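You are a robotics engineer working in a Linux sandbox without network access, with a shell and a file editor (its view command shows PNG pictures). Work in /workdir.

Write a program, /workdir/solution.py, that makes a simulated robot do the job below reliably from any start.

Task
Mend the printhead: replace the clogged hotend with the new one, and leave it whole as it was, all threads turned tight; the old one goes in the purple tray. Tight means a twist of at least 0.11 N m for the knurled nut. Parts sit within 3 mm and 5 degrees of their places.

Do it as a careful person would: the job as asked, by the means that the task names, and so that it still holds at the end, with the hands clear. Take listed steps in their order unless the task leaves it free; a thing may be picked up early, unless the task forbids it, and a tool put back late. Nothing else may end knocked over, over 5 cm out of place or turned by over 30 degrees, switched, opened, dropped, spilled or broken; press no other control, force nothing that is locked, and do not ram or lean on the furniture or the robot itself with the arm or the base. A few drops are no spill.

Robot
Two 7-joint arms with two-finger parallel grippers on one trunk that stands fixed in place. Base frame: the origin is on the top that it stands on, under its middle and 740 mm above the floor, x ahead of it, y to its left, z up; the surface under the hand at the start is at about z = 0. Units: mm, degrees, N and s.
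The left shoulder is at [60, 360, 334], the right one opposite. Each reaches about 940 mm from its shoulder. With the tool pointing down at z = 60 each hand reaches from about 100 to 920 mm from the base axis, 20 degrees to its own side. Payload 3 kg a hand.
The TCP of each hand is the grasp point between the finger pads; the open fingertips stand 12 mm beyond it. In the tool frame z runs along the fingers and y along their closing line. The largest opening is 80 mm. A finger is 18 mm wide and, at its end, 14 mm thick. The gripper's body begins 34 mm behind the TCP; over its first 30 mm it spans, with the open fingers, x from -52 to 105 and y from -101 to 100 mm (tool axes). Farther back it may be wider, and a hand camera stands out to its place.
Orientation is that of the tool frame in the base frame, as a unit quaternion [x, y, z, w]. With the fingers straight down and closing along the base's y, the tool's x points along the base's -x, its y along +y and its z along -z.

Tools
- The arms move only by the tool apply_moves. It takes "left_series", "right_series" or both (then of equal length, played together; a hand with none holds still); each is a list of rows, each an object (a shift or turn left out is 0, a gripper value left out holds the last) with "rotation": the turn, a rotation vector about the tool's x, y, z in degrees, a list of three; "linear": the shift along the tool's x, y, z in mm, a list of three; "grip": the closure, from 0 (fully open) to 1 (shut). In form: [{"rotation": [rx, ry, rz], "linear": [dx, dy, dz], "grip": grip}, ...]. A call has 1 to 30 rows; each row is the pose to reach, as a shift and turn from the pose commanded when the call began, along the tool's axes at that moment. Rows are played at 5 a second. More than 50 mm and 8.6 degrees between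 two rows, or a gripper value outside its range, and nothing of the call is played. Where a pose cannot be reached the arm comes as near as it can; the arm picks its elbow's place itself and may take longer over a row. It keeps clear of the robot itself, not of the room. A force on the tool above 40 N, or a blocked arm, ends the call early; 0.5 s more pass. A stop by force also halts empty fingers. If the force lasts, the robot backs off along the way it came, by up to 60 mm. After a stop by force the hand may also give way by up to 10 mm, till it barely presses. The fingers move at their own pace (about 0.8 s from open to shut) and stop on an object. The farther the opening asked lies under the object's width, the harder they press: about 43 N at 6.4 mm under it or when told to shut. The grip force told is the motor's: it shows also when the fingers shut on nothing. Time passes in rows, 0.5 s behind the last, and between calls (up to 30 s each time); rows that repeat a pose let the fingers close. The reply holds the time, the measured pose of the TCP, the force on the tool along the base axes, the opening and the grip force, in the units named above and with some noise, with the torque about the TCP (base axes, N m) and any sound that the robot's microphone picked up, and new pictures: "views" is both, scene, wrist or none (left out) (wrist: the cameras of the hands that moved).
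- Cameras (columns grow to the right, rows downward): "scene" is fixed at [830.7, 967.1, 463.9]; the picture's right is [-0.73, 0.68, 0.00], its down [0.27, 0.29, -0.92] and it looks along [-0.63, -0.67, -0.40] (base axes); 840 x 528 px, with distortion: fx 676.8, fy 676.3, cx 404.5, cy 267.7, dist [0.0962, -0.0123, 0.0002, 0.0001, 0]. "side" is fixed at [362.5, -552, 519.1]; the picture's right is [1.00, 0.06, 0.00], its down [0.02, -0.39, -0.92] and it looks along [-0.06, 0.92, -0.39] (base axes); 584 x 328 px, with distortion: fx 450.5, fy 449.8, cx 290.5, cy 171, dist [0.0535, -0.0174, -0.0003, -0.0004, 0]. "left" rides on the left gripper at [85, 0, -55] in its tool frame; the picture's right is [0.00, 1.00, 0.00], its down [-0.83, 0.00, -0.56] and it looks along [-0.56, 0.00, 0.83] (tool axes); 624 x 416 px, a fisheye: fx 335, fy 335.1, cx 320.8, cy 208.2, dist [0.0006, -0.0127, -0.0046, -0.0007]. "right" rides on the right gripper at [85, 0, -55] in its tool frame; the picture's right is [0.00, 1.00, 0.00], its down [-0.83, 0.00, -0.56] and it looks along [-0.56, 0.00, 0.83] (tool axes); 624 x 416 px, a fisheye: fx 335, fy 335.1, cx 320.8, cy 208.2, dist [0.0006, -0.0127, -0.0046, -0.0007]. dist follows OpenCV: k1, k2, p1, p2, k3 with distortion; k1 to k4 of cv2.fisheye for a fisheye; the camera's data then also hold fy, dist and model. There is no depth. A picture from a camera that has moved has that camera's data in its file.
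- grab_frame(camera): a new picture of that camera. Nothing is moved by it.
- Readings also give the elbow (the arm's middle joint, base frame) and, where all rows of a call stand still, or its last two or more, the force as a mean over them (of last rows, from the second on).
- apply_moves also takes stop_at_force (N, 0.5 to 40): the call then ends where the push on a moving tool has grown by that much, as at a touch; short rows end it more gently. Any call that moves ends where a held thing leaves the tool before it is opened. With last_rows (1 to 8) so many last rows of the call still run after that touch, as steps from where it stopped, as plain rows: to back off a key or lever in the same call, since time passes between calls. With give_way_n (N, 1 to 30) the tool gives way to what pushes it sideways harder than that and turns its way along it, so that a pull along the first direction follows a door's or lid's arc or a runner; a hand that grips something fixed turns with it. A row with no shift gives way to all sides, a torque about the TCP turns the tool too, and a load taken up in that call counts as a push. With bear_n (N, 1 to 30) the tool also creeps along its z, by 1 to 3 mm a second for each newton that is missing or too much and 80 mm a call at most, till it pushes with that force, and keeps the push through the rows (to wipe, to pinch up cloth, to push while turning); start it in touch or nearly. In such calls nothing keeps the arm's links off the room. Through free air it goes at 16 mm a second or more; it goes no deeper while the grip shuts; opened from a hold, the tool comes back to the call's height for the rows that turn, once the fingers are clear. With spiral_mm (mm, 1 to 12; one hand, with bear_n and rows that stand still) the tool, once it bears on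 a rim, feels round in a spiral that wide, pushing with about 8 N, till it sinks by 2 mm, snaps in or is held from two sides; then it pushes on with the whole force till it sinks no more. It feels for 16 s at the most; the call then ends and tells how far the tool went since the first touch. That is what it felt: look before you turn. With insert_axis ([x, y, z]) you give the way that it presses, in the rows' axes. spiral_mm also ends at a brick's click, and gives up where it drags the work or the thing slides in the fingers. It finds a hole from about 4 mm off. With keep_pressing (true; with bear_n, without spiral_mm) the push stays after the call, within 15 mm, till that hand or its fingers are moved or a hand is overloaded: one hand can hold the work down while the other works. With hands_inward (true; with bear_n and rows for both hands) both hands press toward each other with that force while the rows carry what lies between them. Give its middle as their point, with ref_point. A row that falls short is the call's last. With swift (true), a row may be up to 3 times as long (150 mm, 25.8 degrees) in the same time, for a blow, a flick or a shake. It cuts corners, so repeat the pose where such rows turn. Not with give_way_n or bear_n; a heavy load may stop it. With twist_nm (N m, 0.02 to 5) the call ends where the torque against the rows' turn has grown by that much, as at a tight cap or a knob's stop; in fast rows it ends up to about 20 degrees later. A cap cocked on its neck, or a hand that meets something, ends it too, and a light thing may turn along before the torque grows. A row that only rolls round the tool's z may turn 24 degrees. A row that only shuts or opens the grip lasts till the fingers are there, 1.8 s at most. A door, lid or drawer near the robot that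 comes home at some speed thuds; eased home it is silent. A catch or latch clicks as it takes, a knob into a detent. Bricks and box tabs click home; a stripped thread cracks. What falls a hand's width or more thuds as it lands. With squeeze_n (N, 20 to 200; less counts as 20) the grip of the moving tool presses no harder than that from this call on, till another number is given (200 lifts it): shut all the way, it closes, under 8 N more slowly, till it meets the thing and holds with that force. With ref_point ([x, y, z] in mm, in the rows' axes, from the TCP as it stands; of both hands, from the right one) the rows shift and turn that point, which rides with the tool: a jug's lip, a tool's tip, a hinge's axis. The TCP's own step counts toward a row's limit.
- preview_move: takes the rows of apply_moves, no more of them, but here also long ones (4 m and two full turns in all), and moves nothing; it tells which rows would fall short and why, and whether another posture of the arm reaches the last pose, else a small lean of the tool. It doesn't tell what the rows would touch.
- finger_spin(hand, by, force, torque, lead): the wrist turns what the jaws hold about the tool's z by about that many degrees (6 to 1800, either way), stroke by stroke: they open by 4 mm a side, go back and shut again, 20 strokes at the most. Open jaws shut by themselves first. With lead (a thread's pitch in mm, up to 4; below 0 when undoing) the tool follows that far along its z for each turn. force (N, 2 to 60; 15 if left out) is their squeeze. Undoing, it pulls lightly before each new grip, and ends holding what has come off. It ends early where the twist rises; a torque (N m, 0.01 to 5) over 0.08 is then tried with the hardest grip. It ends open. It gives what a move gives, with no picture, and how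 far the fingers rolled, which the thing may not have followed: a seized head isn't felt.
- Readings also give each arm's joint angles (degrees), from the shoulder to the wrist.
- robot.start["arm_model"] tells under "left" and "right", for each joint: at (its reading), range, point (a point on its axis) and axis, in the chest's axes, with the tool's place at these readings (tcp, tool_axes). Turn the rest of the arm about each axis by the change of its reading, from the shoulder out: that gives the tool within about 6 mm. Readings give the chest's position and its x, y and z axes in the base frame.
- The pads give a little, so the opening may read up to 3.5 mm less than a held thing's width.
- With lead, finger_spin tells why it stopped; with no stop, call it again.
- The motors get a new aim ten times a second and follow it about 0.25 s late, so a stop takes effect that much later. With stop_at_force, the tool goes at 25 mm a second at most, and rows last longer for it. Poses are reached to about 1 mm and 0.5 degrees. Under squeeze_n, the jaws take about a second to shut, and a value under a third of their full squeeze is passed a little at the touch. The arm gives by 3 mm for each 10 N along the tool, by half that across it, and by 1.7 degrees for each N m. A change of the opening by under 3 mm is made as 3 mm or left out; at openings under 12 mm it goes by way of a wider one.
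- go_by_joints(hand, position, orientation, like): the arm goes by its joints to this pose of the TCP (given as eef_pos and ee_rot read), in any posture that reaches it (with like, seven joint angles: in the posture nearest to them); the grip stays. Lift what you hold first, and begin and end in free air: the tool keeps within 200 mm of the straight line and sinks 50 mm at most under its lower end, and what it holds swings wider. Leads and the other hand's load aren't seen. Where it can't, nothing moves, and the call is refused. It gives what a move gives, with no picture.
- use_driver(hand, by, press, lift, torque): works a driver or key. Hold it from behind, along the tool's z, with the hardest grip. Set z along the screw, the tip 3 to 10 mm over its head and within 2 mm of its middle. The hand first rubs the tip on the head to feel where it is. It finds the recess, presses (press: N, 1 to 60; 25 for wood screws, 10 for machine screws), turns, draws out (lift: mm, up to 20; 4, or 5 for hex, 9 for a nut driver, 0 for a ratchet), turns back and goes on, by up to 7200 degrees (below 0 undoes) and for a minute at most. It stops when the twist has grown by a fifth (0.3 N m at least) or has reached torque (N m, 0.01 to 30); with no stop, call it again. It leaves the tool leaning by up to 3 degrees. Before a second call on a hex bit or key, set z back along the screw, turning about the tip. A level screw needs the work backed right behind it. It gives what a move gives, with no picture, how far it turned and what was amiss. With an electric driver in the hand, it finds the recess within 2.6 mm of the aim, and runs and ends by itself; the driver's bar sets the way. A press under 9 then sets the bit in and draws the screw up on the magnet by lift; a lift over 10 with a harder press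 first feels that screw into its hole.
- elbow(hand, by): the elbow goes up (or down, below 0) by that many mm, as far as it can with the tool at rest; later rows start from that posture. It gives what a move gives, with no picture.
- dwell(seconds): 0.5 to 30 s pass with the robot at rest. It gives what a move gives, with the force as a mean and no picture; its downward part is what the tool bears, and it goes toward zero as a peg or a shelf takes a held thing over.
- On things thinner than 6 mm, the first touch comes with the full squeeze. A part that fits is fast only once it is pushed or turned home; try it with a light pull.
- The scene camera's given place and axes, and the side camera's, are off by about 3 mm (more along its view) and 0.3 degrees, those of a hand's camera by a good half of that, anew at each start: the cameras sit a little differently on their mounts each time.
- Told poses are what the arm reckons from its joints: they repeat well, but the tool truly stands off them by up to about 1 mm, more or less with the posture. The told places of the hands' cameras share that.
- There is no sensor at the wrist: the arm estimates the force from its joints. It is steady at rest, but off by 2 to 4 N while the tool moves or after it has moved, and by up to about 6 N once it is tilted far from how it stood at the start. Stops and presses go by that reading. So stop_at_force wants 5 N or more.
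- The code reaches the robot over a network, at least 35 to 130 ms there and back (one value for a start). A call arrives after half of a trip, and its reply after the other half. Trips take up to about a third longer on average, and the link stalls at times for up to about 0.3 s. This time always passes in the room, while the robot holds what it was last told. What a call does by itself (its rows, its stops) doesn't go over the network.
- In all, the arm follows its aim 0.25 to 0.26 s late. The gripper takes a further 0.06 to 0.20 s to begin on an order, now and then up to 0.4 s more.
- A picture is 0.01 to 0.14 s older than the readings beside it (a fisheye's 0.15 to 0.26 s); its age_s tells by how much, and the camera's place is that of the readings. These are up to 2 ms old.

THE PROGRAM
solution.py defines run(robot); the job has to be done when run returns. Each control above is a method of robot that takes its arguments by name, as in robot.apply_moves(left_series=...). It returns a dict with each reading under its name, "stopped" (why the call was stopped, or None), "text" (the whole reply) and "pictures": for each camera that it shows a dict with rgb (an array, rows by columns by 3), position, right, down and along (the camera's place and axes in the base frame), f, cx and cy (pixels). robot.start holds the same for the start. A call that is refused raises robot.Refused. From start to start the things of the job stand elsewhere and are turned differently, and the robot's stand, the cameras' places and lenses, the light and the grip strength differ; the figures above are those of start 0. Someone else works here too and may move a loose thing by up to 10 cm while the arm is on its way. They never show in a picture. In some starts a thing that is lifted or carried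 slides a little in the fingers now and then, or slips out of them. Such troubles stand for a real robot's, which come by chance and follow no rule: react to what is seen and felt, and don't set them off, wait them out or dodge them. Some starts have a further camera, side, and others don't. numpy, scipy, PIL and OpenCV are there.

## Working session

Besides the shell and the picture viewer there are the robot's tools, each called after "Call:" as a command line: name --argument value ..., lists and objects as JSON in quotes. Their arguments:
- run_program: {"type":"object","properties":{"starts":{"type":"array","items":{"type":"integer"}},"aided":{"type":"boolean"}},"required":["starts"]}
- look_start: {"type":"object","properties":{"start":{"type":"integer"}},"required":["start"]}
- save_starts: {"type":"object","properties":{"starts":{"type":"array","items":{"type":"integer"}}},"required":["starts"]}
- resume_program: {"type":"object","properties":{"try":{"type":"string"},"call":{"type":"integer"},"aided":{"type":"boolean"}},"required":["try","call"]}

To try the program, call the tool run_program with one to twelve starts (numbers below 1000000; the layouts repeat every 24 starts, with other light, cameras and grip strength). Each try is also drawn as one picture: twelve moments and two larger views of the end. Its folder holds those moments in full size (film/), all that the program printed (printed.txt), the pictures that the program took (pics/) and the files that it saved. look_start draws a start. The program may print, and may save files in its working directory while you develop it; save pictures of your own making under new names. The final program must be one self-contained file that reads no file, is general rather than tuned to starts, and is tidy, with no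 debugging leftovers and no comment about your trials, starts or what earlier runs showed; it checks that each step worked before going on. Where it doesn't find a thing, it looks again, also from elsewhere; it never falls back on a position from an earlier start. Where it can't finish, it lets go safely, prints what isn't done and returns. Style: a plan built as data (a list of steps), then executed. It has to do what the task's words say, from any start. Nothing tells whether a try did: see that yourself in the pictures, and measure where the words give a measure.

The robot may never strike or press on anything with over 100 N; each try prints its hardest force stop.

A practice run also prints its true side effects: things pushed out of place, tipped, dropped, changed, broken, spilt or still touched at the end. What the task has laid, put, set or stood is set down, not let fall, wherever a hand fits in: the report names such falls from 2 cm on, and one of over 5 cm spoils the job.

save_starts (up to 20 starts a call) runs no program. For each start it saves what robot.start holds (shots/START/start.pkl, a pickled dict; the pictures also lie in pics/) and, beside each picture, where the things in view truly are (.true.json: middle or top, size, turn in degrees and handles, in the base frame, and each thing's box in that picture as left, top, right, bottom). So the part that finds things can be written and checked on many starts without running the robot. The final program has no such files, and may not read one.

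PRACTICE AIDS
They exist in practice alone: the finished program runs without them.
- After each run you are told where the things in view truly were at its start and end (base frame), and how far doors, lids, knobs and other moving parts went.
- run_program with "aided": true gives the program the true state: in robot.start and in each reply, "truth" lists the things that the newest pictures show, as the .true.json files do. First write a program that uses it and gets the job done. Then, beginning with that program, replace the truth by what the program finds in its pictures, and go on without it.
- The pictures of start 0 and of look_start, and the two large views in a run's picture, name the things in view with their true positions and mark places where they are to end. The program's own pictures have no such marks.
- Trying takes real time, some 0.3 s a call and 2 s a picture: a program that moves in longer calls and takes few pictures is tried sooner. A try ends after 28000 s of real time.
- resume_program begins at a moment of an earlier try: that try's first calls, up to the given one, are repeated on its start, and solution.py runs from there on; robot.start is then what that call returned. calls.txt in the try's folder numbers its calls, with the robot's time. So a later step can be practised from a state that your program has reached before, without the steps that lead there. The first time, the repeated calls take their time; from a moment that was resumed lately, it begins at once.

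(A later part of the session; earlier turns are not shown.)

Call:
run_program --starts '[294,299,306,308]' --aided true

```text
start 294: the program ran to its end; ended at 806 s after 499 calls; force stops 0; side effects: none; picture: runs/026_start294/film.png
truly, at the start (base frame, mm): head carriage middle [290.0, 275.0, 51.0], turned -139.0 degrees; new hotend middle [225.0, 431.0, 11.0], turned -44.0 degrees; neck clamp middle [287.0, 278.0, 52.0], turned -139.0 degrees; cooling duct middle [255.0, 315.0, 52.0], turned -139.0 degrees; fan shroud middle [274.0, 293.0, 64.0], turned -139.0 degrees; head fan middle [274.0, 293.0, 76.0], turned -139.0 degrees; fan grille middle [274.0, 293.0, 88.0], turned -139.0 degrees; knurled nut middle [302.0, 291.0, 98.0], turned -139.0 degrees; knurled nut middle [246.0, 295.0, 98.0], turned -139.0 degrees; clogged hotend middle [272.0, 296.0, 45.0], turned -139.0 degrees; purple tray top [81.0, 166.0, 4.0], turned -138.0 degrees; leaflet middle [533.0, 142.0, 133.0], turned -143.0 degrees; leaflet middle [793.0, -121.0, 133.0], turned 45.0 degrees; sun gear middle [293.0, -18.0, 19.0], turned -140.0 degrees
truly, at the end (base frame, mm): head carriage middle [290.0, 275.0, 51.0], turned -139.0 degrees; new hotend middle [392.0, 459.0, 11.0], turned -172.0 degrees; cooling duct middle [461.0, -131.0, 7.0], turned -139.0 degrees; fan shroud middle [228.0, -61.0, 5.0], turned 171.0 degrees; head fan middle [418.0, 341.0, 8.0], turned 176.0 degrees; fan grille middle [347.0, -163.0, 4.0], turned -140.0 degrees; knurled nut middle [202.0, 102.0, 6.0], turned -56.0 degrees; knurled nut middle [178.0, 29.0, 6.0], turned -30.0 degrees; clogged hotend middle [80.0, 169.0, 15.0], turned -160.0 degrees; purple tray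 top [81.0, 166.0, 4.0], turned -138.0 degrees; leaflet middle [533.0, 142.0, 133.0], turned -143.0 degrees; purple tray middle [81.0, 166.0, 14.0], turned -138.0 degrees
Trying to put in the new hotend: the new hotend slipped out of the fingers
Trying to put in the new hotend: the fingers have not got the new hotend
Trying to put in the new hotend: the fingers have not got the new hotend
Trying to put in the new hotend: the fingers have not got the new hotend
Trying to put in the new hotend: the fingers have not got the new hotend
Trying to put in the new hotend: the fingers have not got the new hotend
Trying to put in the new hotend: the fingers have not got the new hotend
Trying to put in the new hotend: the fingers have not got the new hotend
FAILED at 11 put in the new hotend

start 299: the program ran to its end; ended at 1197 s after 631 calls; force stops 0; side effects: none; picture: runs/026_start299/film.png
truly, at the start (base frame, mm): head carriage middle [326.0, 530.0, 51.0], turned -140.0 degrees; new hotend middle [240.0, 290.0, 11.0], turned -102.0 degrees; neck clamp middle [323.0, 533.0, 52.0], turned -140.0 degrees; cooling duct middle [291.0, 570.0, 52.0], turned -140.0 degrees; fan shroud middle [310.0, 548.0, 64.0], turned -140.0 degrees; head fan middle [310.0, 548.0, 76.0], turned -140.0 degrees; fan grille middle [310.0, 548.0, 88.0], turned -140.0 degrees; knurled nut middle [338.0, 546.0, 98.0], turned -140.0 degrees; knurled nut middle [282.0, 550.0, 98.0], turned -140.0 degrees; clogged hotend middle [308.0, 551.0, 45.0], turned -140.0 degrees; purple tray top [81.0, 166.0, 4.0], turned -138.0 degrees; leaflet middle [567.0, 211.0, 133.0], turned -151.0 degrees; leaflet middle [793.0, -121.0, 133.0], turned 45.0 degrees; sun gear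 middle [293.0, -18.0, 19.0], turned -140.0 degrees
truly, at the end (base frame, mm): head carriage middle [328.0, 532.0, 51.0], turned -140.0 degrees; new hotend middle [311.0, 554.0, 45.0], turned -141.0 degrees; neck clamp middle [325.0, 536.0, 52.0], turned -140.0 degrees; cooling duct middle [294.0, 573.0, 52.0], turned -140.0 degrees; fan shroud middle [313.0, 551.0, 64.0], turned -140.0 degrees; head fan middle [312.0, 551.0, 76.0], turned -140.0 degrees; fan grille middle [313.0, 551.0, 88.0], turned -140.0 degrees; knurled nut middle [341.0, 548.0, 98.0], turned -63.0 degrees; knurled nut middle [284.0, 553.0, 98.0], turned -1.0 degrees; clogged hotend middle [80.0, 169.0, 15.0], turned -140.0 degrees; purple tray top [81.0, 166.0, 4.0], turned -138.0 degrees
Trying to put in the new hotend: the new hotend is not where it was
finished, real 5417 s, clock 1197

start 306: the program ran to its end; ended at 463 s after 260 calls; force stops 0; side effects: none; picture: runs/026_start306/film.png
truly, at the start (base frame, mm): head carriage middle [337.0, 385.0, 51.0], turned -171.0 degrees; new hotend middle [230.0, 545.0, 11.0], turned 158.0 degrees; neck clamp middle [337.0, 389.0, 52.0], turned -171.0 degrees; cooling duct middle [329.0, 437.0, 52.0], turned -171.0 degrees; fan shroud middle [333.0, 409.0, 64.0], turned -171.0 degrees; head fan middle [333.0, 409.0, 76.0], turned -171.0 degrees; fan grille middle [333.0, 409.0, 88.0], turned -171.0 degrees; knurled nut middle [356.0, 392.0, 98.0], turned -171.0 degrees; knurled nut middle [311.0, 425.0, 98.0], turned -171.0 degrees; clogged hotend middle [333.0, 412.0, 45.0], turned -171.0 degrees; purple tray top [180.0, 255.0, 4.0], turned 152.0 degrees; leaflet middle [793.0, -121.0, 133.0], turned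 45.0 degrees; blue mailer left lid wing middle [935.0, -408.0, 2.0], turned to 0.0 degrees (shut 90.0, open 0.0); blue mailer tuck flap middle [947.0, -275.0, 2.0], turned to -0.0 degrees (shut 90.0, open 0.0); pipe clip middle [846.0, -578.0, 8.0], turned 33.0 degrees; blue mailer lid middle [1007.0, -336.0, 2.0], turned to -0.0 degrees (shut 90.0, open 0.0)
truly, at the end (base frame, mm): head carriage middle [371.0, 322.0, 51.0], turned -169.0 degrees; new hotend middle [230.0, 545.0, 11.0], turned 158.0 degrees; neck clamp middle [371.0, 325.0, 52.0], turned -169.0 degrees; cooling duct middle [362.0, 374.0, 52.0], turned -169.0 degrees; fan shroud middle [367.0, 345.0, 64.0], turned -169.0 degrees; head fan middle [367.0, 345.0, 76.0], turned -169.0 degrees; fan grille middle [308.0, -85.0, 4.0], turned -149.0 degrees; knurled nut middle [175.0, 10.0, 6.0], turned -95.0 degrees; knurled nut middle [223.0, 81.0, 6.0], turned -70.0 degrees; clogged hotend middle [366.0, 349.0, 45.0], turned -169.0 degrees; purple tray top [180.0, 255.0, 4.0], turned 152.0 degrees; purple tray middle [180.0, 255.0, 14.0], turned 152.0 degrees; leaflet middle [590.0, 195.0, 133.0], turned -146.0 degrees; sun gear middle [293.0, -18.0, 19.0], turned -140.0 degrees
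truly, parts that move: blue mailer left lid wing turns from 90 (shut) to 0 (open) degrees: 0 at the start, 0 to 0 on the way, 0 at the end; blue mailer tuck flap turns from 90 (shut) to 0 (open) degrees: -0 at the start, -0 to -0 on the way, -0 at the end; blue mailer lid turns from 90 (shut) to 0 (open) degrees: -0 at the start, -0 to -0 on the way, -0 at the end
Trying to take off the grille: the grille slipped out of the fingers
Trying to take off the grille: the fingers have not got the grille
Trying to take off the grille: the fingers have not got the grille
Trying to take off the grille: the fingers have not got the grille
Trying to take off the grille: the fingers have not got the grille
Trying to take off the grille: the fingers have not got the grille
Trying to take off the grille: the fingers have not got the grille
Trying to take off the grille: the fingers have not got the grille
FAILED at 5 take off the grille

start 308: the program ran to its end; ended at 960 s after 552 calls; force stops 2, the hardest at 40 N; side effects: none; picture: runs/026_start308/film.png
truly, at the start (base frame, mm): head carriage middle [178.0, -92.0, 51.0], turned 163.0 degrees; new hotend middle [263.0, 321.0, 11.0], turned 56.0 degrees; neck clamp middle [179.0, -88.0, 52.0], turned 163.0 degrees; cooling duct middle [194.0, -41.0, 52.0], turned 163.0 degrees; fan shroud middle [185.0, -69.0, 64.0], turned 163.0 degrees; head fan middle [185.0, -69.0, 76.0], turned 163.0 degrees; fan grille middle [185.0, -69.0, 88.0], turned 163.0 degrees; knurled nut middle [198.0, -94.0, 98.0], turned 163.0 degrees; knurled nut middle [172.0, -44.0, 98.0], turned 163.0 degrees; clogged hotend middle [186.0, -65.0, 45.0], turned 163.0 degrees; purple tray top [147.0, 180.0, 4.0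], turned 115.0 degrees
truly, at the end (base frame, mm): head carriage middle [180.0, -87.0, 51.0], turned 163.0 degrees; new hotend middle [188.0, -62.0, 45.0], turned 163.0 degrees; neck clamp middle [181.0, -84.0, 52.0], turned 162.0 degrees; cooling duct middle [195.0, -37.0, 52.0], turned 163.0 degrees; fan shroud middle [187.0, -65.0, 64.0], turned 162.0 degrees; head fan middle [187.0, -64.0, 76.0], turned 163.0 degrees; fan grille middle [187.0, -65.0, 88.0], turned 163.0 degrees; knurled nut middle [200.0, -89.0, 98.0], turned -127.0 degrees; knurled nut middle [174.0, -39.0, 98.0], turned -126.0 degrees; clogged hotend middle [147.0, 183.0, 15.0], turned 179.0 degrees; purple tray top [147.0, 180.0, 4.0], turned 115.0 degrees
finished, real 4465 s, clock 960
```

```bash
cd /workdir; f=runs/026_start294/log.txt; n=$(grep -n "slipped out" $f | head -1 | cut -d: -f1); sed -n "$((n-6)),\$p" $f | grep -v "match best\|REFUSED" | cut -c1-210 | awk 'NR<=75'
```

```text
324 569.3  0+ 2s r move<straddle<pick [ 224.6 -188.7   59. ] n1 e[0.6 0.3 0.4] F [ 1  0 -2] w 35.9 0.0 [  8  17  53 161 123 -16  71]
325 572.9  0+ 5s r feel<descend<straddle [ 224.5 -188.6   21.4] n15 e[0.6 0.2 0. ] F [ 0 -2  0] w 35.9 0.1 [ 56  18   8 161 119  -3  79]
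326 574.0  0+ 2s r grip<close_on<pick [ 224.5 -188.7   21.5] n1 e[ 0.5  0.2 -0.1] F [ 0 -3  1] w 20.8 18.6 [ 56  18   8 161 119  -3  79]
328 576.0  0+ 4s r rise<approach<bring [ 224.4 -189.   105.3] n4 e[ 0.2  0.4 -0.3] F [-1 -2 -3] w 17.6 0.1 [-24  17  84 159 136 -26  54] stopped in row 4 (right hand): the held thing left the tool; the commande
!!! Trying to put in the new hotend: the new hotend slipped out of the fingers
329 581.9  0+ 8s r go<swing<travel [ 324.4 -189.4  210.8] e[ 0.4 -0.2 -0.5] F [-1 -1  0] w 17.6 0.1 [  30  -23   -1  160    9   56 -156]
330 583.3  0+ 2s r grip<look<views_of [ 324.1 -189.4  211.5] n1 e[ 0.   0.2 -0.2] F [-1  0  1] w 80.0 0.0 [  30  -23   -1  160    9   56 -156]
      pic 32 look<views_of<find
332 585.1  0+ 2s r go<swing<travel [281.7 -87.9 270.5] e[-0.1  0.3  0.3] F [-2  1 -1] w 80.0 0.0 [  62  -28  -11  155   -6   58 -184]
333 586.2  0+ 3s r go<swing<travel [ 274.4 -102.6  211.4] e[ 0.4 -0.1  0.1] F [-2  0 -2] w 80.0 0.1 [  62  -18  -11  155   -6   58 -184]
334 587.0  0+ 1s r grip<look<views_of [ 274.4 -102.7  211.2] n1 e[0.1 0.4 0.1] F [-2  0 -2] w 80.0 0.1 [  62  -18  -11  155   -6   58 -184]
      pic 33 look<views_of<find
336 592.0  0+ 7s r go<swing<travel [ 233.8 -172.7  233. ] e[ 0.4  0.1 -0. ] F [-3  0 -2] w 80.0 0.0 [ 47 -38   2 167  -2  65 -11]
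337 592.8  0+ 1s r grip<look<views_of [ 233.8 -172.7  233. ] n1 e[-0.3 -0.3 -0. ] F [-3  0 -2] w 80.0 0.1 [ 47 -38   2 167  -2  65 -11]
      pic 34 look<views_of<find
        sightings new hotend [([205.0, -122.0, -0.0], 180), ([205.0, -122.0, -0.0], 180)]
339 599.2  5+ 8s r go<swing<travel [ 206.4 -120.4  155.3] e[0.1 0.2 0.3] F [-1 -1  0] w 80.0 0.1 [ 60 -16  -1 163  -1  52   0]
341 600.5  0+ 2s r move<hover<inspect [ 206.5 -120.8   73.6] n3 e[ 0.  -0.2  0.2] F [-1  0  0] w 64.0 0.0 [ 60   1  -1 164  -1  35  -1]
342 601.3  0+ 1s r grip<look<hover [ 206.6 -120.8   73.9] n1 e[ 0.1 -0.3 -0.1] F [-2  0  0] w 64.0 0.0 [ 60   1  -1 164  -1  35  -1]
      pic 35 look<hover<inspect
        identified True new hotend side [0] yaw -174 true d[ 0.5 -0.8] dz 0.9 dyaw 179.9 tilt 98
345 607.3  0+ 2s r rise<travel<travel [ 206.4 -121.1  154.9] n4 e[ 0.3 -0.3  0.2] F [-1 -2  0] w 64.0 0.0 [ 59 -16   0 164  -1  52  -1]
346 608.4  0+ 2s r go<swing<travel [220.4 -98.5 206.3] e[ 0.1 -0.2 -0. ] F [ 0 -1 -2] w 64.0 0.1 [ 58 -26   0 164   0  52  -1]
347 611.0  0+ 4s r go<swing<travel [ 502.3 -455.1  315.1] e[ 0.3 -0.2  0.1] F [-1  1  0] w 64.0 0.1 [  0 -11 -14 132   4  67  -3]
348 613.5  0+ 3s r go<swing<travel [ 173.3 -905.4  413.8] e[-0.7  0.3  0.2] dq[ 12.   0. -12.   0.   1.   0.  -0.] F [ 0  0 -1] w 64.0 0.1 [-42   3 -39 102   8  80  -5]
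349 616.3  0+ 4s r go<swing<travel [-414.6 -758.1  520.3] e[0.3 0.4 0.3] F [-2 -1 -1] w 64.0 0.0 [-107   17  -41   73   11   94   -6]
350 618.8  0+ 4s l go<swing<travel [278.2 939.5 440.6] e[ 1.4  0.2 -0.5] F [-1  0  0] w 30.8 0.0 [-55   7 -16  95   3  73 -68]
351 621.0  0+ 3s l go<swing<travel [650.6 355.5 392.5] e[ 0.2 -1.7  0.1] dq[-11.   0.  11.  -0.   0.   0.  -0.] F [0 0 0] w 30.8 0.1 [ -16   -1   18  115   -3   54 -126]
352 623.7  0+ 4s l go<swing<travel [ 232.8 -153.4  335.5] e[-0.8  0.7  0.2] F [1 0 1] w 30.8 0.0 [  43  -11   30  135   -9   35 -185]
353 625.1  0+ 2s l go<swing<travel [ 208.7 -130.3  154.9] e[ 0.1 -0.1 -0.1] F [0 0 0] w 30.8 0.0 [  43   12   30  135  -10   35 -184]
355 626.5  0+ 2s l move<hover<visit [ 208.5 -129.9   53.8] n3 e[-0.3  0.1  0.1] F [0 0 0] w 35.9 0.1 [  50   26   20  133  -23   24 -175]
356 627.4  0+ 1s l grip<look<hover [ 208.5 -129.8   53.9] n1 e[-0.4  0.1  0. ] F [0 0 0] w 35.9 0.0 [  50   26   20  133  -23   23 -175]
      pic 36 look<hover<visit
        sightings new hotend []
358 628.6  0+ 2s l move<straddle<pick [ 208.9 -130.9   53.7] n1 e[-0.7  0.2  0.2] F [0 0 0] w 35.9 0.1 [  50   27   20  133  -23   24 -175]
359 632.2  0+ 6s l feel<descend<straddle [ 209.5 -131.3   16. ] n15 e[-0.2 -0.4 -0.1] F [0 0 2] w 35.9 0.0 [  53   32   17  131  -27   20 -172]
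360 633.3  0+ 2s l grip<close_on<pick [ 209.4 -131.3   15.8] n1 e[-0.2 -0.3  0.1] F [0 0 2] w 21.0 18.9 [  53   32   17  131  -27   20 -172]
362 651.1  0+ 6s l rise<approach<set_down [ 208.9 -130.6  154.7] n6 e[-1.   0.1  0.3] F [ 0  0 -1] w 21.0 18.3 [  41   12   32  135  -11   35 -184]
363 652.9  1+ 4s l go<swing<travel [153.  -90.  165.2] e[ 0.6  0.6 -0. ] F [ 0  0 -1] w 21.0 18.9 [  37    8   42  137  -10   49 -168]
364 655.2  0+ 6s l go<swing<travel [223.  194.  161.1] e[ 0.2  0.2 -0.2] F [-1  0 -1] w 21.0 18.6 [  36  -15   18  162   -7   67 -168]
365 659.4  0+10s l go<swing<travel [387.2 466.1 154.7] e[-0.3 -0.  -0.3] F [ 1 -1 -1] w 21.0 19.1 [-19 -14   1 166   0  28 -58]
367 660.3  0+ 2s l move<lower<set_down [387.3 466.1 154.7] n1 e[ 0.1 -0.2  0.3] F [ 1 -1 -1] w 21.0 18.4 [-19 -14   1 166   0  28 -58]
368 661.5  0+ 3s l move<lower<set_down [387.5 466.   47.6] n3 e[-0.1 -0.1  0.2] F [1 0 1] w 21.0 18.9 [-19  11   0 164  -2   5 -56]
369 664.9  0+10s l feel<descend<lower [387.3 465.8  15.9] n14 e[-0.1 -0.4 -0.6] F [0 0 0] w 21.0 18.8 [-18  18  -1 162  -3  -1 -56]
370 665.9  0+ 2s l grip<let_go<set_down [387.3 465.9  15.4] n1 e[-0.  -0.3 -0.1] F [0 0 0] w 31.0 0.0 [-18  18  -1 162  -3  -1 -55]
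371 666.9  0+ 1s l move<set_down<take [386.8 466.   53.1] n1 e[ 0.4 -0.6  0.2] F [0 0 0] w 31.0 0.0 [-17   9  -1 165   0   6 -57]
373 668.7  0+ 3s l rise<travel<approach [387.3 465.9 154.9] n5 e[-0.  -0.3  0.1] F [0 0 0] w 31.0 0.0 [-16 -14  -2 166  -1  28 -56]
374 669.6  0+ 2s l go<swing<travel [411.3 446.4 154.9] e[ 0.2  0.1 -0.1] F [0 0 0] w 31.0 0.1 [-18 -12   5 163   2  28 -55]
376 671.0  0+ 2s l move<hover<visit [411.4 445.9  54.2] n3 e[-0.5 -0.1 -0.3] F [0 0 2] w 34.0 0.1 [-18  10   3 162  -5   8 -50]
377 671.8  0+ 1s l grip<look<hover [410.7 445.9  53.7] n1 e[ 0.1 -0.5  0.2] F [-1  0  2] w 34.0 0.1 [-18  10   3 162  -5   8 -50]
      pic 37 look<hover<visit
        sightings new hotend [([393.0, 461.0, -0.0], 50)]
379 673.0  0+ 2s l move<straddle<pick [410.7 445.9  53.7] n1 e[ 0.5 -0.   0.2] F [ 0 -1  1] w 34.0 0.0 [-18  10   3 162  -5   8 -50]
380 676.7  0+ 5s l feel<descend<straddle [411.3 445.5  16.1] n15 e[-0.3  0.1 -0.2] F [0 0 0] w 34.0 0.0 [-15  19   0 159  -7   1 -49]
381 677.7  0+ 2s l grip<close_on<pick [411.3 445.4  16.1] n1 e[-0.3 -0.  -0.2] F [0 0 0] w 21.3 37.7 [-15  19   0 159  -7   1 -49]
382 679.2  0+ 3s l grip<close_on<pick [411.3 445.5  16.1] n1 e[-0.3  0.1 -0.2] F [0 0 0] w 29.2 0.0 [-15  19   0 159  -7   1 -49]
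!!! Trying to put in the new hotend: the fingers have not got the new hotend
384 681.1  0+ 3s l rise<back_off<_run_code [410.7 445.1 155.2] n6 e[-0.1 -0.6 -0.2] F [0 0 0] w 29.2 0.1 [-19 -12   6 163   2  28 -56]
385 682.4  0+ 2s l go<swing<travel [393.4 460.6 155. ] e[-0.2 -0.   0. ] F [0 0 0] w 29.2 0.1 [-20 -14   4 165   2  28 -58]
387 683.8  0+ 2s l move<hover<inspect [394.2 460.7  73.8] n3 e[-0.4  0.4  0.1] F [0 1 0] w 64.3 0.0 [-21   5   3 165  -2  11 -55]
388 684.6  0+ 2s l grip<look<hover [393.8 460.6  73.9] n1 e[-0.1  0.1  0. ] F [1 1 1] w 64.3 0.0 [-21   5   3 165  -2  11 -56]
      pic 38 look<hover<inspect
        identified True new hotend side [1] yaw 48 true d[-1.7  1.6] dz 0.9 dyaw -1.2 tilt 82
391 687.0  0+ 2s l rise<travel<approach [393.1 460.3 154.7] n4 e[ 0.2 -0.6  0.3] F [-1  0  0] w 64.3 0.1 [-20 -14   4 166   2  28 -58]
392 688.2  0+ 2s l go<swing<travel [409.5 445.6 155. ] e[-0.   0.2  0. ] dq[-5.  0.  5. -0.  1.  0. -1.] F [0 0 0] w 64.3 0.0 [-17  -7   0 155  10  45 -67]
394 689.5  0+ 2s l move<hover<visit [408.9 445.7  57.1] n3 e[ 0.7 -0.1  0.2] F [0 0 0] w 33.3 0.1 [-11  11  -3 154  18  28 -73]
395 690.3  0+ 1s l grip<look<hover [409.  445.6  57.5] n1 e[ 0.5 -0.2 -0.2] F [0 0 0] w 33.3 0.0 [-11  11  -3 154  18  28 -73]
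      pic 39 look<hover<visit
        sightings new hotend [([398.0, 451.0, -0.0], 50)]
397 691.7  0+ 2s l move<straddle<pick [410.  445.4  57.4] n1 e[ 0.   0.5 -0.3] F [0 0 0] w 33.3 0.0 [-11  11  -3 154  18  28 -73]
398 695.3  0+ 5s l feel<descend<straddle [409.9 445.4  19.3] n15 e[ 0.1  0.5 -0.2] F [-1  0  0] w 33.3 0.0 [-12  19  -1 152  22  22 -77]
399 696.5  0+ 3s l grip<close_on<pick [409.8 445.4  19.4] n1 e[ 0.2  0.4 -0.2] F [-1  0  0] w 21.3 38.1 [-12  19  -1 152  22  22 -77]
400 697.5  0+ 2s l grip<close_on<pick [409.9 445.4  19.3] n1 e[ 0.1  0.5 -0.2] F [-1  0  0] w 29.2 0.1 [-12  19  -1 152  22  22 -77]
!!! Trying to put in the new hotend: the fingers have not got the new hotend
402 699.5  0+ 3s l rise<back_off<_run_code [409.1 445.6 155.2] n6 e[ 0.8  0.1 -0.2] F [0 0 0] w 29.2 0.1 [-11  -7  -5 155  10  44 -66]
```

```bash
cd /workdir; f=runs/026_start306/log.txt; n=$(grep -n "slipped out" $f | head -1 | cut -d: -f1); sed -n "$((n-4)),\$p" $f | grep -v "match best\|REFUSED\|go<swing" | cut -c1-210 | awk 'NR<=50'
```

```text
133 285.0  0+ 7s r feel<unseat<take_off [366.9 345.1 117.9] n6 e[-0.4  0.3  0.2] F [ 0  0 -1] w 49.0 19.3 [ 67  56   0  64   0  60 -34]
135 286.0  0+ 2s r rise<unseat<take_off [366.5 344.8 154.8] n2 e[-0.2  0.7  0.2] F [-1 -1 -1] w 49.0 18.9 [ 67  53   0  64   0  64 -34]
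!!! Trying to take off the grille: the grille slipped out of the fingers
139 294.1  0+ 1s r rise<back_off<_run_code [305.9 -73.  155.2] n1 e[-1.4  0.9 -0.3] F [-1  0  1] w 45.3 0.0 [ 51  -5  -1 154  -3  41 -53]
141 298.6  0+ 2s r grip<look<views_of [264.3 -77.1 229.9] n1 e[ 0.1 -0.2  0.1] F [ 0  0 -1] w 80.0 0.1 [ 53 -26   2 162   1  44  54]
      pic 18 look<views_of<find
144 303.2  0+ 2s r grip<look<views_of [ 327.3 -113.3  230. ] n1 e[ 0.   0.1 -0. ] F [ 0  0 -1] w 80.0 0.0 [ 44 -23  -1 159  -1  44 -77]
      pic 19 look<views_of<find
147 306.3  0+ 1s r grip<look<views_of [ 285.1 -113.2  230.7] n1 e[ 0.1  0.3 -0.7] F [ 0 -1 -2] w 80.0 0.0 [ 45 -30   3 164   3  45 -14]
      pic 20 look<views_of<find
        sightings grille [([418.0, 331.0, 13.0], 110), ([410.0, 310.0, 24.0], -80), ([398.0, 293.0, 35.0], -80), ([386.0, 275.0, 46.0], -80)]
150 313.2  0+ 1s r grip<look<views_of [397.5 294.7 229.9] n1 e[-0.  -0.1  0.1] F [-1  0  0] w 80.0 0.1 [59 40  6 75 -4 65  5]
      pic 21 look<views_of<find
153 316.3  0+ 1s r grip<look<views_of [376.8 331.5 230.1] n1 e[-0.4  0.4 -0.1] F [ 0 -1 -1] w 80.0 0.1 [63 46  4 65 -3 70 67]
      pic 22 look<views_of<find
156 323.6  0+ 2s r grip<look<views_of [408.8 314.9 233.2] n1 e[ 0.2 -0.2 -0.1] F [-2  1 -1] w 80.0 0.1 [  58   36    6   86   -6   44 -174]
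      pic 23 look<views_of<find
165 341.9  0+ 1s l move<hover<inspect [421.3 333.   87.1] n2 e[-0.7  0.8  0.1] F [-1 -2  0] w 63.9 0.0 [  1  15  -2 139  14  60   9]
166 342.7  0+ 1s l grip<look<hover [421.  333.1  87.4] n1 e[-0.3  1.   0. ] F [-2 -2  0] w 63.9 0.2 [  1  15  -2 140  14  60   9]
      pic 24 look<hover<inspect
        match follow_part grille q 0.07 [-0.37  0.42 -5.15  0.55  0.05  0.28] true d[ 59.7 429.4] dz 82.0 dyaw -20.3 tilt 0
        identified False grille side [0] yaw 110 true d[110.4 416.1] dz 13.1 dyaw 79.0 tilt 0
169 345.1  0+ 2s l rise<travel<approach [421.5 332.  155.3] n3 e[-0.1 -0.2 -0.4] F [-1 -1 -2] w 63.9 0.1 [  1   6  -2 139  12  69  11]
172 351.0  0+ 1s l move<hover<inspect [421.3 331.9  87.2] n2 e[0.4 0.2 0.3] F [-2 -1  0] w 63.9 0.0 [ -16   16   15  140    8   59 -167]
173 351.8  0+ 1s l grip<look<hover [421.2 331.9  87.5] n1 e[0.1 0.2 0.1] F [-2 -1  0] w 63.9 0.0 [ -16   15   16  140    8   59 -167]
      pic 25 look<hover<inspect
        match follow_part grille q 0.64 [ 0.02 -0.21 -1.65  0.03 -0.48  0.07] true d[ 59.2 430. ] dz 85.5 dyaw -20.5 tilt 0
        identified True grille side [0] yaw -169 true d[ 59.2 430. ] dz 85.5 dyaw -20.5 tilt 0
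176 353.1  0+ 2s l rise<travel<travel [420.9 331.7 154.5] n3 e[0.  0.3 0.6] F [-2 -1 -4] w 63.9 0.1 [ -17    6   16  140   10   68 -167]
184 369.8  0+ 2s r move<over<unseat [367.2 344.4 132.8] n1 e[ 0.3  0.1 -0.7] F [0 0 0] w 80.0 0.1 [ 67  54  -1  64   1  61 -34]
185 370.7  0+ 2s r grip<look<over [367.2 344.6 132.5] n1 e[ 0.2  0.1 -0.4] F [-1  1 -1] w 62.1 0.2 [ 67  54  -1  64   1  61 -34]
      pic 26 look<over<unseat
        match follow_head carriage q 0.99 [-0.07 -0.15  0.    0.    0.    0.02] true d[ 0.6 -0.7] dz 0.1 dyaw -0.5 tilt 0
187 371.6  0+ 1s r move<straddle<unseat [367.2 344.6 132.5] n1 e[ 0.3  0.1 -0.4] F [-1  0  0] w 62.1 0.0 [ 67  54  -1  64   1  61 -34]
188 375.1  0+ 5s r feel<descend<straddle [367.1 345.4  98.5] n15 e[-0.5  0.1 -0.4] F [-1  0  0] w 62.1 0.0 [ 67  57  -1  64   1  59 -34]
189 376.1  0+ 1s r grip<close_on<unseat [367.1 345.4  98.5] n1 e[-0.5  0.1 -0.4] F [-1  0  0] w 46.0 0.0 [ 67  57  -1  64   1  59 -34]
190 377.0  0+ 1s r grip<close_on<unseat [367.1 345.4  98.4] n1 e[-0.5  0.1 -0.3] F [-1  0  0] w 60.0 0.1 [ 67  57  -1  64   1  59 -34]
!!! Trying to take off the grille: the fingers have not got the grille
192 378.2  0+ 2s r rise<back_off<_run_code [367.3 344.7 155.1] n3 e[ 0.2  0.  -0.1] F [-1 -1 -1] w 60.0 0.1 [ 67  53   0  64   0  64 -34]
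194 379.2  0+ 1s r move<over<unseat [367.2 345.  132.4] n1 e[-0.1  0.1 -0.3] F [-1  0 -1] w 60.0 0.1 [ 67  54   0  64   0  62 -34]
195 380.5  0+ 2s r grip<look<over [367.2 345.  132.3] n1 e[-0.1  0.1 -0.2] F [-1  0 -1] w 63.0 0.1 [ 67  54   0  64   0  62 -34]
      pic 27 look<over<unseat
        match follow_head carriage q 0.99 [ 0.13 -0.02  0.    0.    0.   -0.02] true d[ 0.5 -0.7] dz 0.1 dyaw -0.6 tilt 0
197 381.4  0+ 1s r move<straddle<unseat [367.2 345.  132.3] n1 e[-0.1 -0.1 -0.2] F [-1  0 -1] w 63.0 0.1 [ 67  54   0  64   0  62 -34]
198 384.9  0+ 5s r feel<descend<straddle [367.2 345.   98.1] n15 e[-0.1 -0.1  0. ] F [-1  0  0] w 63.0 0.0 [ 66  57   0  64   0  59 -34]
199 385.9  0+ 1s r grip<close_on<unseat [367.2 345.   98. ] n1 e[-0.1 -0.1  0.1] F [-1  0  0] w 46.0 0.1 [ 66  57   0  64   0  59 -34]
200 386.8  0+ 1s r grip<close_on<unseat [367.2 345.   97.9] n1 e[-0.1 -0.1  0.2] F [-1  0  0] w 60.0 0.0 [ 66  58   0  64   0  59 -34]
!!! Trying to take off the grille: the fingers have not got the grille
202 388.0  0+ 2s r rise<back_off<_run_code [366.9 344.1 154.5] n3 e[0.8 0.4 0.5] F [ 0  0 -1] w 60.0 0.1 [ 66  52   0  64   0  64 -34]
206 394.1  0+ 1s r move<over<unseat [366.9 344.8 132.6] n1 e[-0.1 -0.3 -0.5] F [-1 -2  1] w 60.0 0.1 [  34   74   65   61  -63   77 -192]
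```

```bash
cd /workdir; for f in runs/0{19,20,21,22,23,24,25,26}*/log.txt; do grep -B2 "slipped out" $f | grep -v "^--" | awk -v r=$(echo $f | cut -d/ -f2) '/^ *[0-9]+ /{l=$0} /slipped/{match(l,/[lr] [a-z_<]+ \[[^]]*\]/); s=$0; sub(/.*: the /,"",s); sub(/ slipped.*/,"",s); t=$0; sub(/.*Trying to /,"",t); sub(/:.*/,"",t); print r, s, "|", t, "|", substr(l,RSTART,RLENGTH)}'; done; for r in 026_start299 026_start308; do grep "==== step" runs/$r/log.txt | awk '{printf "%s:%s ", $3, $NF}'; echo; done; grep "passed its" runs/026_start308/log.txt | cut -c1-200
```

```text
020_start187 old hotend | put the clogged hotend in the purple tray | l swing<travel<approach [405.8 367.6 197.8]
023_start240 old hotend | put the clogged hotend in the purple tray | r rise<approach<bring [186.5   3.6 135.7]
023_start240 new hotend | put in the new hotend | l go<swing<travel [434.9 514.5 408. ]
024_start243 rear nut | undo the rear nut | l go<swing<travel [512.6 670.4 155.1]
024_start243 new hotend | put in the new hotend | r go<swing<travel [287.9 266.2 212.8]
024_start246 new hotend | put in the new hotend | r go<swing<travel [ 465.2 -139.4  269.6]
025_start281 grille | put on the grille | r go<swing<travel [244.2 175.6 155.5]
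026_start294 new hotend | put in the new hotend | r rise<approach<bring [ 224.4 -189.   105.3]
026_start306 grille | take off the grille | r go<swing<travel [307.1 -74.2 153.1]
0:0 1:84 2:281 3:334 4:805 5:1643 6:1696 7:1775 8:1837 9:1895 10:1957 11:2163 12:2520 13:2589 14:2661 15:2729 16:2808 17:2882 18:4276 19:5312 20:5406 
0:0 1:81 2:288 3:371 4:761 5:1503 6:1564 7:1620 8:1686 9:1759 10:1823 11:1880 12:1965 13:2048 14:2141 15:2219 16:2289 17:2365 18:3646 19:4338 20:4452 
229 433.1  0+10s r feel<descend<straddle [220.6 -17.8  66.7] n22 e[-0.3 -0.3 -4.1] F [-1  0  0] w 64.2 0.2 [ 61   9   3 159  -2  12  -4] stopped in row 22 (right hand): the force on the tool passed it
287 508.4  0+ 7s r feel<sinks<thread_on [227.5   2.1  63.8] n19 e[ 0.4 -0.1 -8.3] F [-2  2 -1] w 20.9 18.3 [  62   12    3  156   -3   13 -182] stopped in row 15 (right hand): the force on the tool pa
```

```bash
cd /workdir/dev; cat ts.py; cat > ae2.py <<'EOF'
from ts import *
EOF
sed -n 1,30p aa3.py; cat mock.py | head -150
```

```text
"""test set: saved shots with truth and the program's state"""
from lib import *
import re
TRUE = {'carriage': ('head carriage', 24), 'new hotend': ('new hotend', -3.5), 'old hotend': ('clogged hotend', -3.5), 'clamp': ('neck clamp', 0), 'duct': ('cooling duct', -9),
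        'shroud': ('fan shroud', 0), 'fan': ('head fan', 0), 'grille': ('fan grille', 0), 'rear nut': ('knurled nut', 0), 'front nut': ('knurled nut', 0), 'tray': ('purple tray', 0)}
class FakeArm:
    def __init__(s,hand,place): s.hand,s.place=hand,place
def index(runs='0[12]*'):
    out=[]
    for d in sorted(glob.glob('/workdir/runs/%s_start*'%runs)):
        if not os.path.exists(d+'/log.txt'): continue
        step=''
        for l in open(d+'/log.txt'):
            if l.startswith('===='): step=l.split(' after')[0][5:].strip()
            m=re.match(r'\s+pic (\d+) (\S+)',l)
            if m: out.append((d.split('/')[-1],int(m[1]),m[2],step))
    return out
def load(run,n):
    s=shot(run,n); th=make_things(); eyes=Eyes(th); st=s.get('state')
    if not st or not s['truth']: return None
    T=np.eye(4); T[:3,:3]=s['R']; T[:3,3]=s['p']; by={**th,None:None,'left':FakeArm('left',T),'right':FakeArm('right',T)}
    for k,(h,o,l,*more) in st['things'].items(): t=th[k]; t.holder,t.offset,t.lost=by[h],o,l or o is None; t.sure=not t.lost
    eyes.table=st['table']; doubt=3. if np.allclose(s['mount'],CAMERA) else .5
    return s,view(s,s['mount']),th,eyes,doubt
def true(s,name,near=None):
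    nm,off=TRUE[name]; ts=[t for t in s['truth'] if t['name']==nm and 'centre' in t]
    if not ts: return None
    t=min(ts,key=lambda t:0 if near is None else norm(near[:2,3]-t['centre'][:2]))
    return pose(*t['centre'][:2],t['foot_top_z'][0],rz=t['yaw'])@pose(0,-off),t['tilt']
if __name__=='__main__':
    from collections import Counter
    I=index(); print(len(I),Counter(r[:3] for r,*_ in I)); print(Counter(w for _,_,w,_ in I).most_common(30))
"""locate / identify with perturbed priors on table shots"""
from ts import *
from collections import defaultdict
part=int(sys.argv[1]); rng=np.random.default_rng(part)
KEY={'front nut':'front nut','rear nut':'rear nut','grille':'grille','the fan':'fan','shroud':'shroud','duct':'duct','clamp':'clamp','clogged':'old hotend','new hotend':'new hotend'}
R=defaultdict(list); QQ=defaultdict(list)
for run,n,who,step in [r for r in index('02[03]*')+index('017*') if 'hover<visit' in r[2] or 'look<set_down' in r[2]][part::2]:
    name=next((v for k,v in KEY.items() if k in step),None); L=name and load(run,n)
    if not L: continue
    s,v,th,eyes,doubt=L; t=th[name]
    if t.lost or t.holder: continue
    tr=true(s,name,t.place)
    if not tr or tr[1]>2 or norm((tr[0]-t.place)[:2,3])>6: continue
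    P=t.place if 'hot' not in name else level(tr[0],t.place[2,3]); T=tr[0]; t0=time.time()
    t.put(pose(*rng.uniform(-1,1,2)*20)@P@pose(rz=rng.uniform(-35,35)))
    try: eyes.locate(v,t,doubt); e=norm((t.place-T)[:2,3]),abs(wrap(yaw_of(t.place)-yaw_of(P),t.period or 1e-6))
    except Trouble: e=99,99
    t1=time.time(); t.lay(t.upright); t.put(P); t.lose(); t.suppose(pose(*rng.uniform(-1,1,2)*5)@P@pose(rz=rng.uniform(-12,12)))
    Q={}; m0=eyes.match
    def m(view,thing,*a):
        r=m0(view,thing,*a); k=[k for k,x in enumerate(t.sides) if x is t.side][0]; Q[k]=max(Q.get(k,0),r[0]); return r
    eyes.match=m; ok=eyes.identify(v,t,doubt); QQ[name].append((Q[0],max(q for k,q in Q.items() if k)/Q[0])); e2=norm((t.place-T)[:2,3]),abs(wrap(yaw_of(t.place)-yaw_of(P))); side=[k for k,x in enumerate(t.sides) if x is t.side][0]
    good1=e[0]<2.5 and e[1]<3; good2=ok and e2[0]<2.5 and e2[1]<3 and (side==0 or 'hot' in name)
    R[name].append((good1,good2,t1-t0,time.time()-t1))
    if not(good1 and good2): print(run,n,name,'doubt',doubt,'locate',np.round(e,1),'identify',ok,np.round(e2,1),'side',side)
for k,r in R.items(): print(k,len(r),np.sum(r,0)[:2],'max s',np.max(r,0)[2:],'q0',np.sort(np.array(QQ[k])[:,0])[:3],'ratio',np.sort(np.array(QQ[k])[:,1])[-3:])
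from r3 import *
import traceback, builtins
NAMES=('left0','right0','right1','right2','left1','left2')
class Refused(Exception): pass
def leaflet_gap(Ls,balls):
    out=np.inf
    for L in Ls:
        p=carry(inv(L),balls[...,:3]); a=np.array([-96,0.]); b=np.array([50,265.]); q=p[...,1:]
        def seg(a,b):
            t=np.clip((q-a)@(b-a)/((b-a)@(b-a)),0,1); return norm(q-a-t[...,None]*(b-a),axis=-1)
        d=np.minimum(seg(a,b),seg(np.array([96,0.]),b)); d=np.hypot(d,np.maximum(np.abs(p[...,0])-210,0))
        out=np.minimum(out,(d-balls[...,3]).min())
    return out
def lie(t,side): return side.shape.solids[0].frame@inv(t.upright.shape.solids[0].frame)
def sided(t,side,P):
    spins=[0] if t.period==360 else range(0,360,t.period or 5)
    return max((P@pose(rz=a)@inv(lie(t,side)) for a in spins),key=lambda S:S[2,2])
def settle(t,P):
    side=max(t.sides,key=lambda side:sided(t,side,P)[2,2]); return level(sided(t,side,P),0)@lie(t,side)
class Mock:
    Refused=Refused
    def __init__(s,l,seed=0,move=0,slip=0,tip=0):
        s.tip=tip; s.aloft=np.zeros(3); s.top=0; s.slid=[]
        s.l=l; s.rng=np.random.default_rng(seed); s.move=move; s.slip=slip; s.L=leaflets(l)
        st=pickle.load(open(f'/workdir/shots/{l}/start.pkl','rb')); s.q={h:np.array(st[h+'_joint angles'],float) for h in MIRROR}
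        s.T={h:skeleton(h,s.q[h][None])[0][0] for h in MIRROR}; s.w={h:80. for h in MIRROR}; s.held={h:None for h in MIRROR}
        s.th=make_things(); H,N,R=things_true(l); s.P={n:H@t.seat for n,t in s.th.items() if t.seat is not None}; s.P.update({'carriage':H,'new hotend':N,'tray':R})
        s.home=dict(s.q); s.clock=0; s.calls=0; s.pics=0; s.gap=np.inf; s.gapat=None; s.wound={'front nut':0,'rear nut':0}; s.start=s.reply(); s.swings=0; s.strokes=0; s.step=''
    def reply(s,stopped=None,text=''):
        r={'stopped':stopped,'text':text,'clock':s.clock}
        for h in MIRROR:
            r.update({h+'_eef_pos':s.T[h][:3,3].tolist(),h+'_ee_rot':Rotation.from_matrix(s.T[h][:3,:3]).as_quat().tolist(),h+'_joint angles':s.q[h].tolist(),h+'_grip_width':s.w[h],h+'_grip_force':20. if s.held[h] else 0.,h+'_contact_force':[0,0,0],h+'_moment':[0,0,0]})
        return r
    def solve(s,h,T,q,lim=40):
        q0=q; q=q.copy(); Wt=np.array([1,1,1,4,4,4.])
        for it in range(14):
            Ts=skeleton(h,q+np.r_[np.zeros((1,7)),np.eye(7)*.01])[0]; S=inv(Ts[0])@np.r_[Ts[1:],T[None]]
            M=np.c_[S[:,:3,3],Rotation.from_matrix(S[:,:3,:3]).as_rotvec(degrees=True)]*Wt; J=M[:7].T/.01; e=M[7]
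            if it>1 and norm(e)<.02: break
            pull=np.clip((s.home[h]-q)*[0,0,.5,0,0,0,0],-6,6) if it==0 else np.zeros(7)
            w=np.ones(7)
            for _ in range(3):
                Jw=J*w; d=w*(pull+Jw.T@np.linalg.solve(Jw@Jw.T+.01*np.eye(6),e-Jw@pull)); out=(q+d<LOWEST)|(q+d>HIGHEST)
                if not out.any(): break
                w[out]*=.02
            q=np.clip(q+d*min(1,15/(np.abs(d).max()+1e-9)),LOWEST,HIGHEST)
        return q if norm(e)<1 and np.abs(q-q0).max()<lim else None
    def check(s,h,Q):
        t,b=skeleton(h,Q); hb=hand_balls(s.w[h]); hs=np.tile(hb,(len(Q),1,1)); hs[...,:3]=hb[:,:3]@t[:,:3,:3].swapaxes(1,2)+t[:,None,:3,3]
        g=leaflet_gap(s.L,np.concatenate([hs,b[:,8:]],1))
        if g<s.gap: s.gap=g; s.gapat=s.step
        if g<10 and '-v' in sys.argv:
            B=np.concatenate([hs,b[:,8:]],1); G=np.array([[leaflet_gap(s.L,x[None]) for x in r] for r in B]); i,j=np.unravel_index(G.argmin(),G.shape)
            builtins.print('      leaflet %.0f'%g,h,len(Q),i,'ball',j,B[i,j].round(),'room %.0f'%(s.job.planner.room.distance(B[i,j,:3][None])[0]-B[i,j,3]),Q[i].round(),[f.name for f in traceback.extract_stack()[-7:-2]])
    def tools(s,k): (key,rows),=[(a,b) for a,b in k.items() if a.endswith('series')]; h=key[:-7]; return h,rows,[s.T[h]@pose(*r['linear'],*r['rotation']) for r in rows]
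    def preview_move(s,**k):
        h,rows,Ts=s.tools(k); q=s.q[h]
        for i,T in enumerate(Ts):
            q=s.solve(h,T,q)
            if q is None and '-v' in sys.argv: builtins.print('      preview short',h,s.q[h].round(),s.T[h][:3,3],'->',T[:3,3],Ts[-1][:3,3],[f.name for f in traceback.extract_stack()[-6:-1]])
            if q is None: return {'text':'hand would fall short: row %d'%(i+1)}
        return {'text':'every row is in reach'}
    def carry(s,h):
        if s.held[h]:
            n=s.held[h][0]; P=s.T[h]@s.held[h][1]
            if n=='carriage': s.P.update({m:P@inv(s.P[n])@Q for m,Q in s.P.items() if m not in (n,'tray') and s.onhead(Q)})
            s.P[n]=P
    def onhead(s,P): return norm((inv(s.P['carriage'])@P)[:2,3])<45
    def drop(s,h):
        n=s.held[h][0]; s.held[h]=None; P=s.P[n]; t=s.th[n]
        if n=='carriage': return
        if s.onhead(P):
            m=motion(s.P['carriage']@t.seat,P); assert norm(m[:2])<1.5,(n,m)
            s.P[n]=s.P['carriage']@raised(t.seat,0 if t.period else min(s.wound[n],THREAD))
        else: s.P[n]=settle(t,P)
    def apply_moves(s,stop_at_force=None,**k):
        h,rows,Ts=s.tools(k); assert 1<=len(rows)<=30; s.calls+=1; s.clock+=.5
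        for r,T in zip(rows,Ts):
            m=motion(s.T[h],T); assert norm(m[:3])<=50 and (norm(m[3:])<=8.6 or norm(m[3:5])<.01 and abs(m[5])<=24.001),m
            s.clock+=.2; q=s.solve(h,T,s.q[h])
            if q is None:
                if '-v' in sys.argv: builtins.print('      short',h,s.q[h].round(),s.T[h][:3,3],'->',T[:3,3],m,[f.name for f in traceback.extract_stack()[-6:-1]])
                return s.reply()
            if s.held[h] and s.held[h][0] in s.wound and s.onhead(s.P[s.held[h][0]]) and s.P[s.held[h][0]][2,3]<98:
                n=s.held[h][0]; s.wound[n]=np.clip(s.wound[n]-m[5]*PITCH/360,0,THREAD+.01)
                if s.wound[n]<THREAD and m[2]<-1 and stop_at_force: return s.reply('force',"row's line")
            if stop_at_force and s.onhead(T) and T[2,3]<(67.5 if norm((inv(s.P['carriage'])@T)[:2,3])>10 else 50) and m[2]>0: return s.reply('force',"row's line")
            s.T[h],s.q[h]=T,q; s.carry(h); s.check(h,q[None])
            for mv in [n for n in s.P if s.move and not s.held[h] and n not in('carriage','tray') and not s.onhead(s.P[n]) and T[2,3]<75 and norm((T-s.P[n])[:2,3])<30 and m[2]>0 and s.w[h]>s.th[n].width+11 and (s.move>1 or 'hotend' in n)][:1]:
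                s.move=0
                for _ in range(99):
                    P=pose(*circle(s.rng.uniform(0,360))*s.rng.uniform(50,100))@s.P[mv]@pose(rz=s.rng.uniform(-30,30))
                    if all(s.th[n].bulk.distance(carry(inv(s.P[n]),P[:3,3]+5*UP))>s.th[mv].radius+12 for n in s.P if n!=mv) and stand().distance(P[:3,3]+5*UP)>60 and leaflet_gap(s.L,np.r_[P[:3,3],60][None])>0 and s.job.planner.room.bare_radius(P[None,:3,3])>20: s.P[mv]=P; break
            if 'grip' in r:
                w=80*(1-r['grip']); assert 0<=w<=80
                if s.held[h] and w>s.w[h]+1: s.drop(h)
                if not s.held[h] and w<42<s.w[h] and norm((s.P['carriage']@s.th['carriage'].square_grasp(0)-T)[:3,3])<5: s.held[h]='carriage',inv(T)@s.P['carriage']; s.w[h]=41; s.slid.append(T[:2,3])
                if not s.held[h]:
                    c=[(t.upright.bulk.distance(carry(inv(s.P[n]),T[:3,3]+8*T[:3,2]))+.02*norm((s.P[n]-T)[:3,3]),n) for n,t in s.th.items() if t.seat is not None and (s.w[h]>t.width>w or not s.onhead(T))] or [(99,'fan')]
                    n=min(c)[1]; t=s.th[n]; P=s.P[n]; ax=T[:3,1]; so=t.upright.bulk.solids[0]; dims=np.r_[2*(so.core+so.corner),so.top]
                    if t.period==0 and abs(P[2,2])>.9: k=0; P=P@pose(rz=np.degrees(np.arctan2(*(P[:3,:2].T@ax)[::-1])))
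                    else:
                        flat=[k for k in range(3) if abs(P[2,k])<.5]; k=max(flat,key=lambda k: abs(P[:3,k]@ax)); mid=P@so.frame@[0,0,so.top/2,1]
                        d=wrap(np.degrees(np.arctan2(ax[1],ax[0])-np.arctan2(P[1,k],P[0,k])),180); P=pose(*mid[:3],rz=d)@pose(*-mid[:3])@P
                    if min(c)[0]<7 and s.w[h]>dims[k]>w: s.held[h]=n,inv(T)@P; s.w[h]=dims[k]-1-2.4*('hot' in n and k==0 and carry(inv(P),T[:3,3])[1]<-15); s.strokes+=not t.period
                    else: s.w[h]=w
        return s.reply()
    def go_by_joints(s,hand,position,orientation,like):
        like=np.array(like); T=skeleton(hand,like[None])[0][0]; s.calls+=1; s.swings+=1; s.clock+=.7+np.abs(like-s.q[hand]).max()/43
        if s.held[hand]:
            pts=skeleton(hand,np.linspace(s.q[hand],like,20))[0][:,:3,3]; dt=np.abs(like-s.q[hand]).max()/43; edge=s.job.planner.room.from_edge(pts)
            s.aloft+=dt*np.array([1,(pts[:,2]>200).mean(),(edge<50).mean()]); s.top=max(s.top,pts[:,2].max())
            if '-v' in sys.argv and (pts[:,2].max()>200 or edge.min()<50): builtins.print('      aloft',s.held[hand][0],hand,'z %.0f edge %.0f'%(pts[:,2].max(),edge.min()),pts[0].round(),pts[-1].round(),s.q[hand].round(),like.round())
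        s.check(hand,np.linspace(s.q[hand],like,40)); s.T[hand],s.q[hand]=T,like; s.home[hand]=like; s.carry(hand)
        if s.held[hand] and s.slip and not s.onhead(T) and s.rng.random()<s.slip and s.job.planner.room.bare_radius(T[None,:3,3])>40:
            n=s.held[hand][0]; s.drop(hand); s.P[n]=pose(*s.rng.normal(0,8,2))@s.P[n]; t=s.th[n]; s.P[n]=level(s.P[n],0)@pose(rz=s.rng.normal(0,20))@lie(t,t.sides[s.rng.integers(len(t.sides))*s.tip]); return s.reply('lost','lost')
        return s.reply()
    def finger_spin(s,hand,**k): s.clock+=20; return s.reply(None,'rose to the torque')
    def grab_frame(s,camera):
        s.pics+=1
        for n in NAMES:
            sh=SHOTS.setdefault((s.l,n),None) or SHOTS.__setitem__((s.l,n),shot(runof(s.l),n)) or SHOTS[s.l,n]
            if n.startswith(camera) and norm(sh['p']-s.T[camera][:3,3])<3: return {'pictures':{camera:sh['pic']}}
        C=(s.T[camera]@CAMERA)[:3,:3]; return {'pictures':{camera:dict(sh['pic'],rgb=sh['pic']['rgb'],right=C[:,0],down=C[:,1],along=C[:,2],fake=True)}}
SHOTS={}
real_sightings=Eyes.sightings
def m_match(self,view,thing,guess,spans,slack,shape=None):
    P=sided(thing,thing.side,W.P[thing.name]); per=thing.period
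    if P[2,2]<.9: return .1,guess
    P=P@pose(rz=(lambda d: d-wrap(d,per) if per else d)(yaw_of(guess)-yaw_of(P))) if abs(P[2,2])>.99 else P
    m=np.abs(motion(guess,P)); ok=(m[:3]<np.array(spans[:3])+2.5+np.array([0,0,3])).all() and m[5]<spans[5]+3 and view.shows(carry(P,[[0,0,20 if thing.radius<50 else 60]])).all()|(thing.radius>60)|bool(thing.holder)
    return (.8,P@pose(*W.rng.normal(0,.15,2))) if ok else (.1,guess)
def m_sightings(self,views,thing,middle,span,least=.33):
    if not any(v.picture.get('fake') for v in views): return real_sightings(self,views,thing,middle,span)
    P=W.P[thing.name]; px=[v.project(P[None,:3,3])[0] for v in views]
    P=level(max((sided(thing,side,P) for side in thing.sides),key=lambda S:S[2,2]),0)
    return [pose(*W.rng.normal(0,1,2))@P@pose(rz=W.rng.normal(0,3))] if any(10<u<614 and 10<v<287 for u,v in px) and np.abs(P[:2,3]-middle[:2]).max()<span else []
def m_cal(self,arm,views,places): self.head.put(W.P['carriage']); arm.doubt=.5
def m_identify(self,view,thing,doubt):
    P=W.P[thing.name]; side=max(thing.sides,key=lambda side:sided(thing,side,P)[2,2]); thing.lay(side); thing.put(level(sided(thing,side,P),0)); return True
_learn=Room.learn
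Room.learn=lambda self,views,things: None if any(v.picture.get('fake') for v in views) else _learn(self,views,things)
Eyes.match,Eyes.sightings,Eyes.calibrate,Eyes.identify=m_match,m_sightings,m_cal,m_identify
_route=Planner.route
def m_route(self,arm,goal):
    t=time.time(); way=_route(self,arm,goal)
    if '-v' in sys.argv and (way is None or len(way)>3 or time.time()-t>2): builtins.print('      route %.1fs'%(time.time()-t),arm.hand,way and len(way),arm.joints.round(),goal.round(),skeleton(arm.hand,np.array([arm.joints,goal]))[0][:,:3,3].round().tolist(),self.sweep(arm,np.array([arm.joints,goal])).round(),arm.load and arm.load.name)
    return way
Planner.route=m_route
_close=Mover.close_on
```

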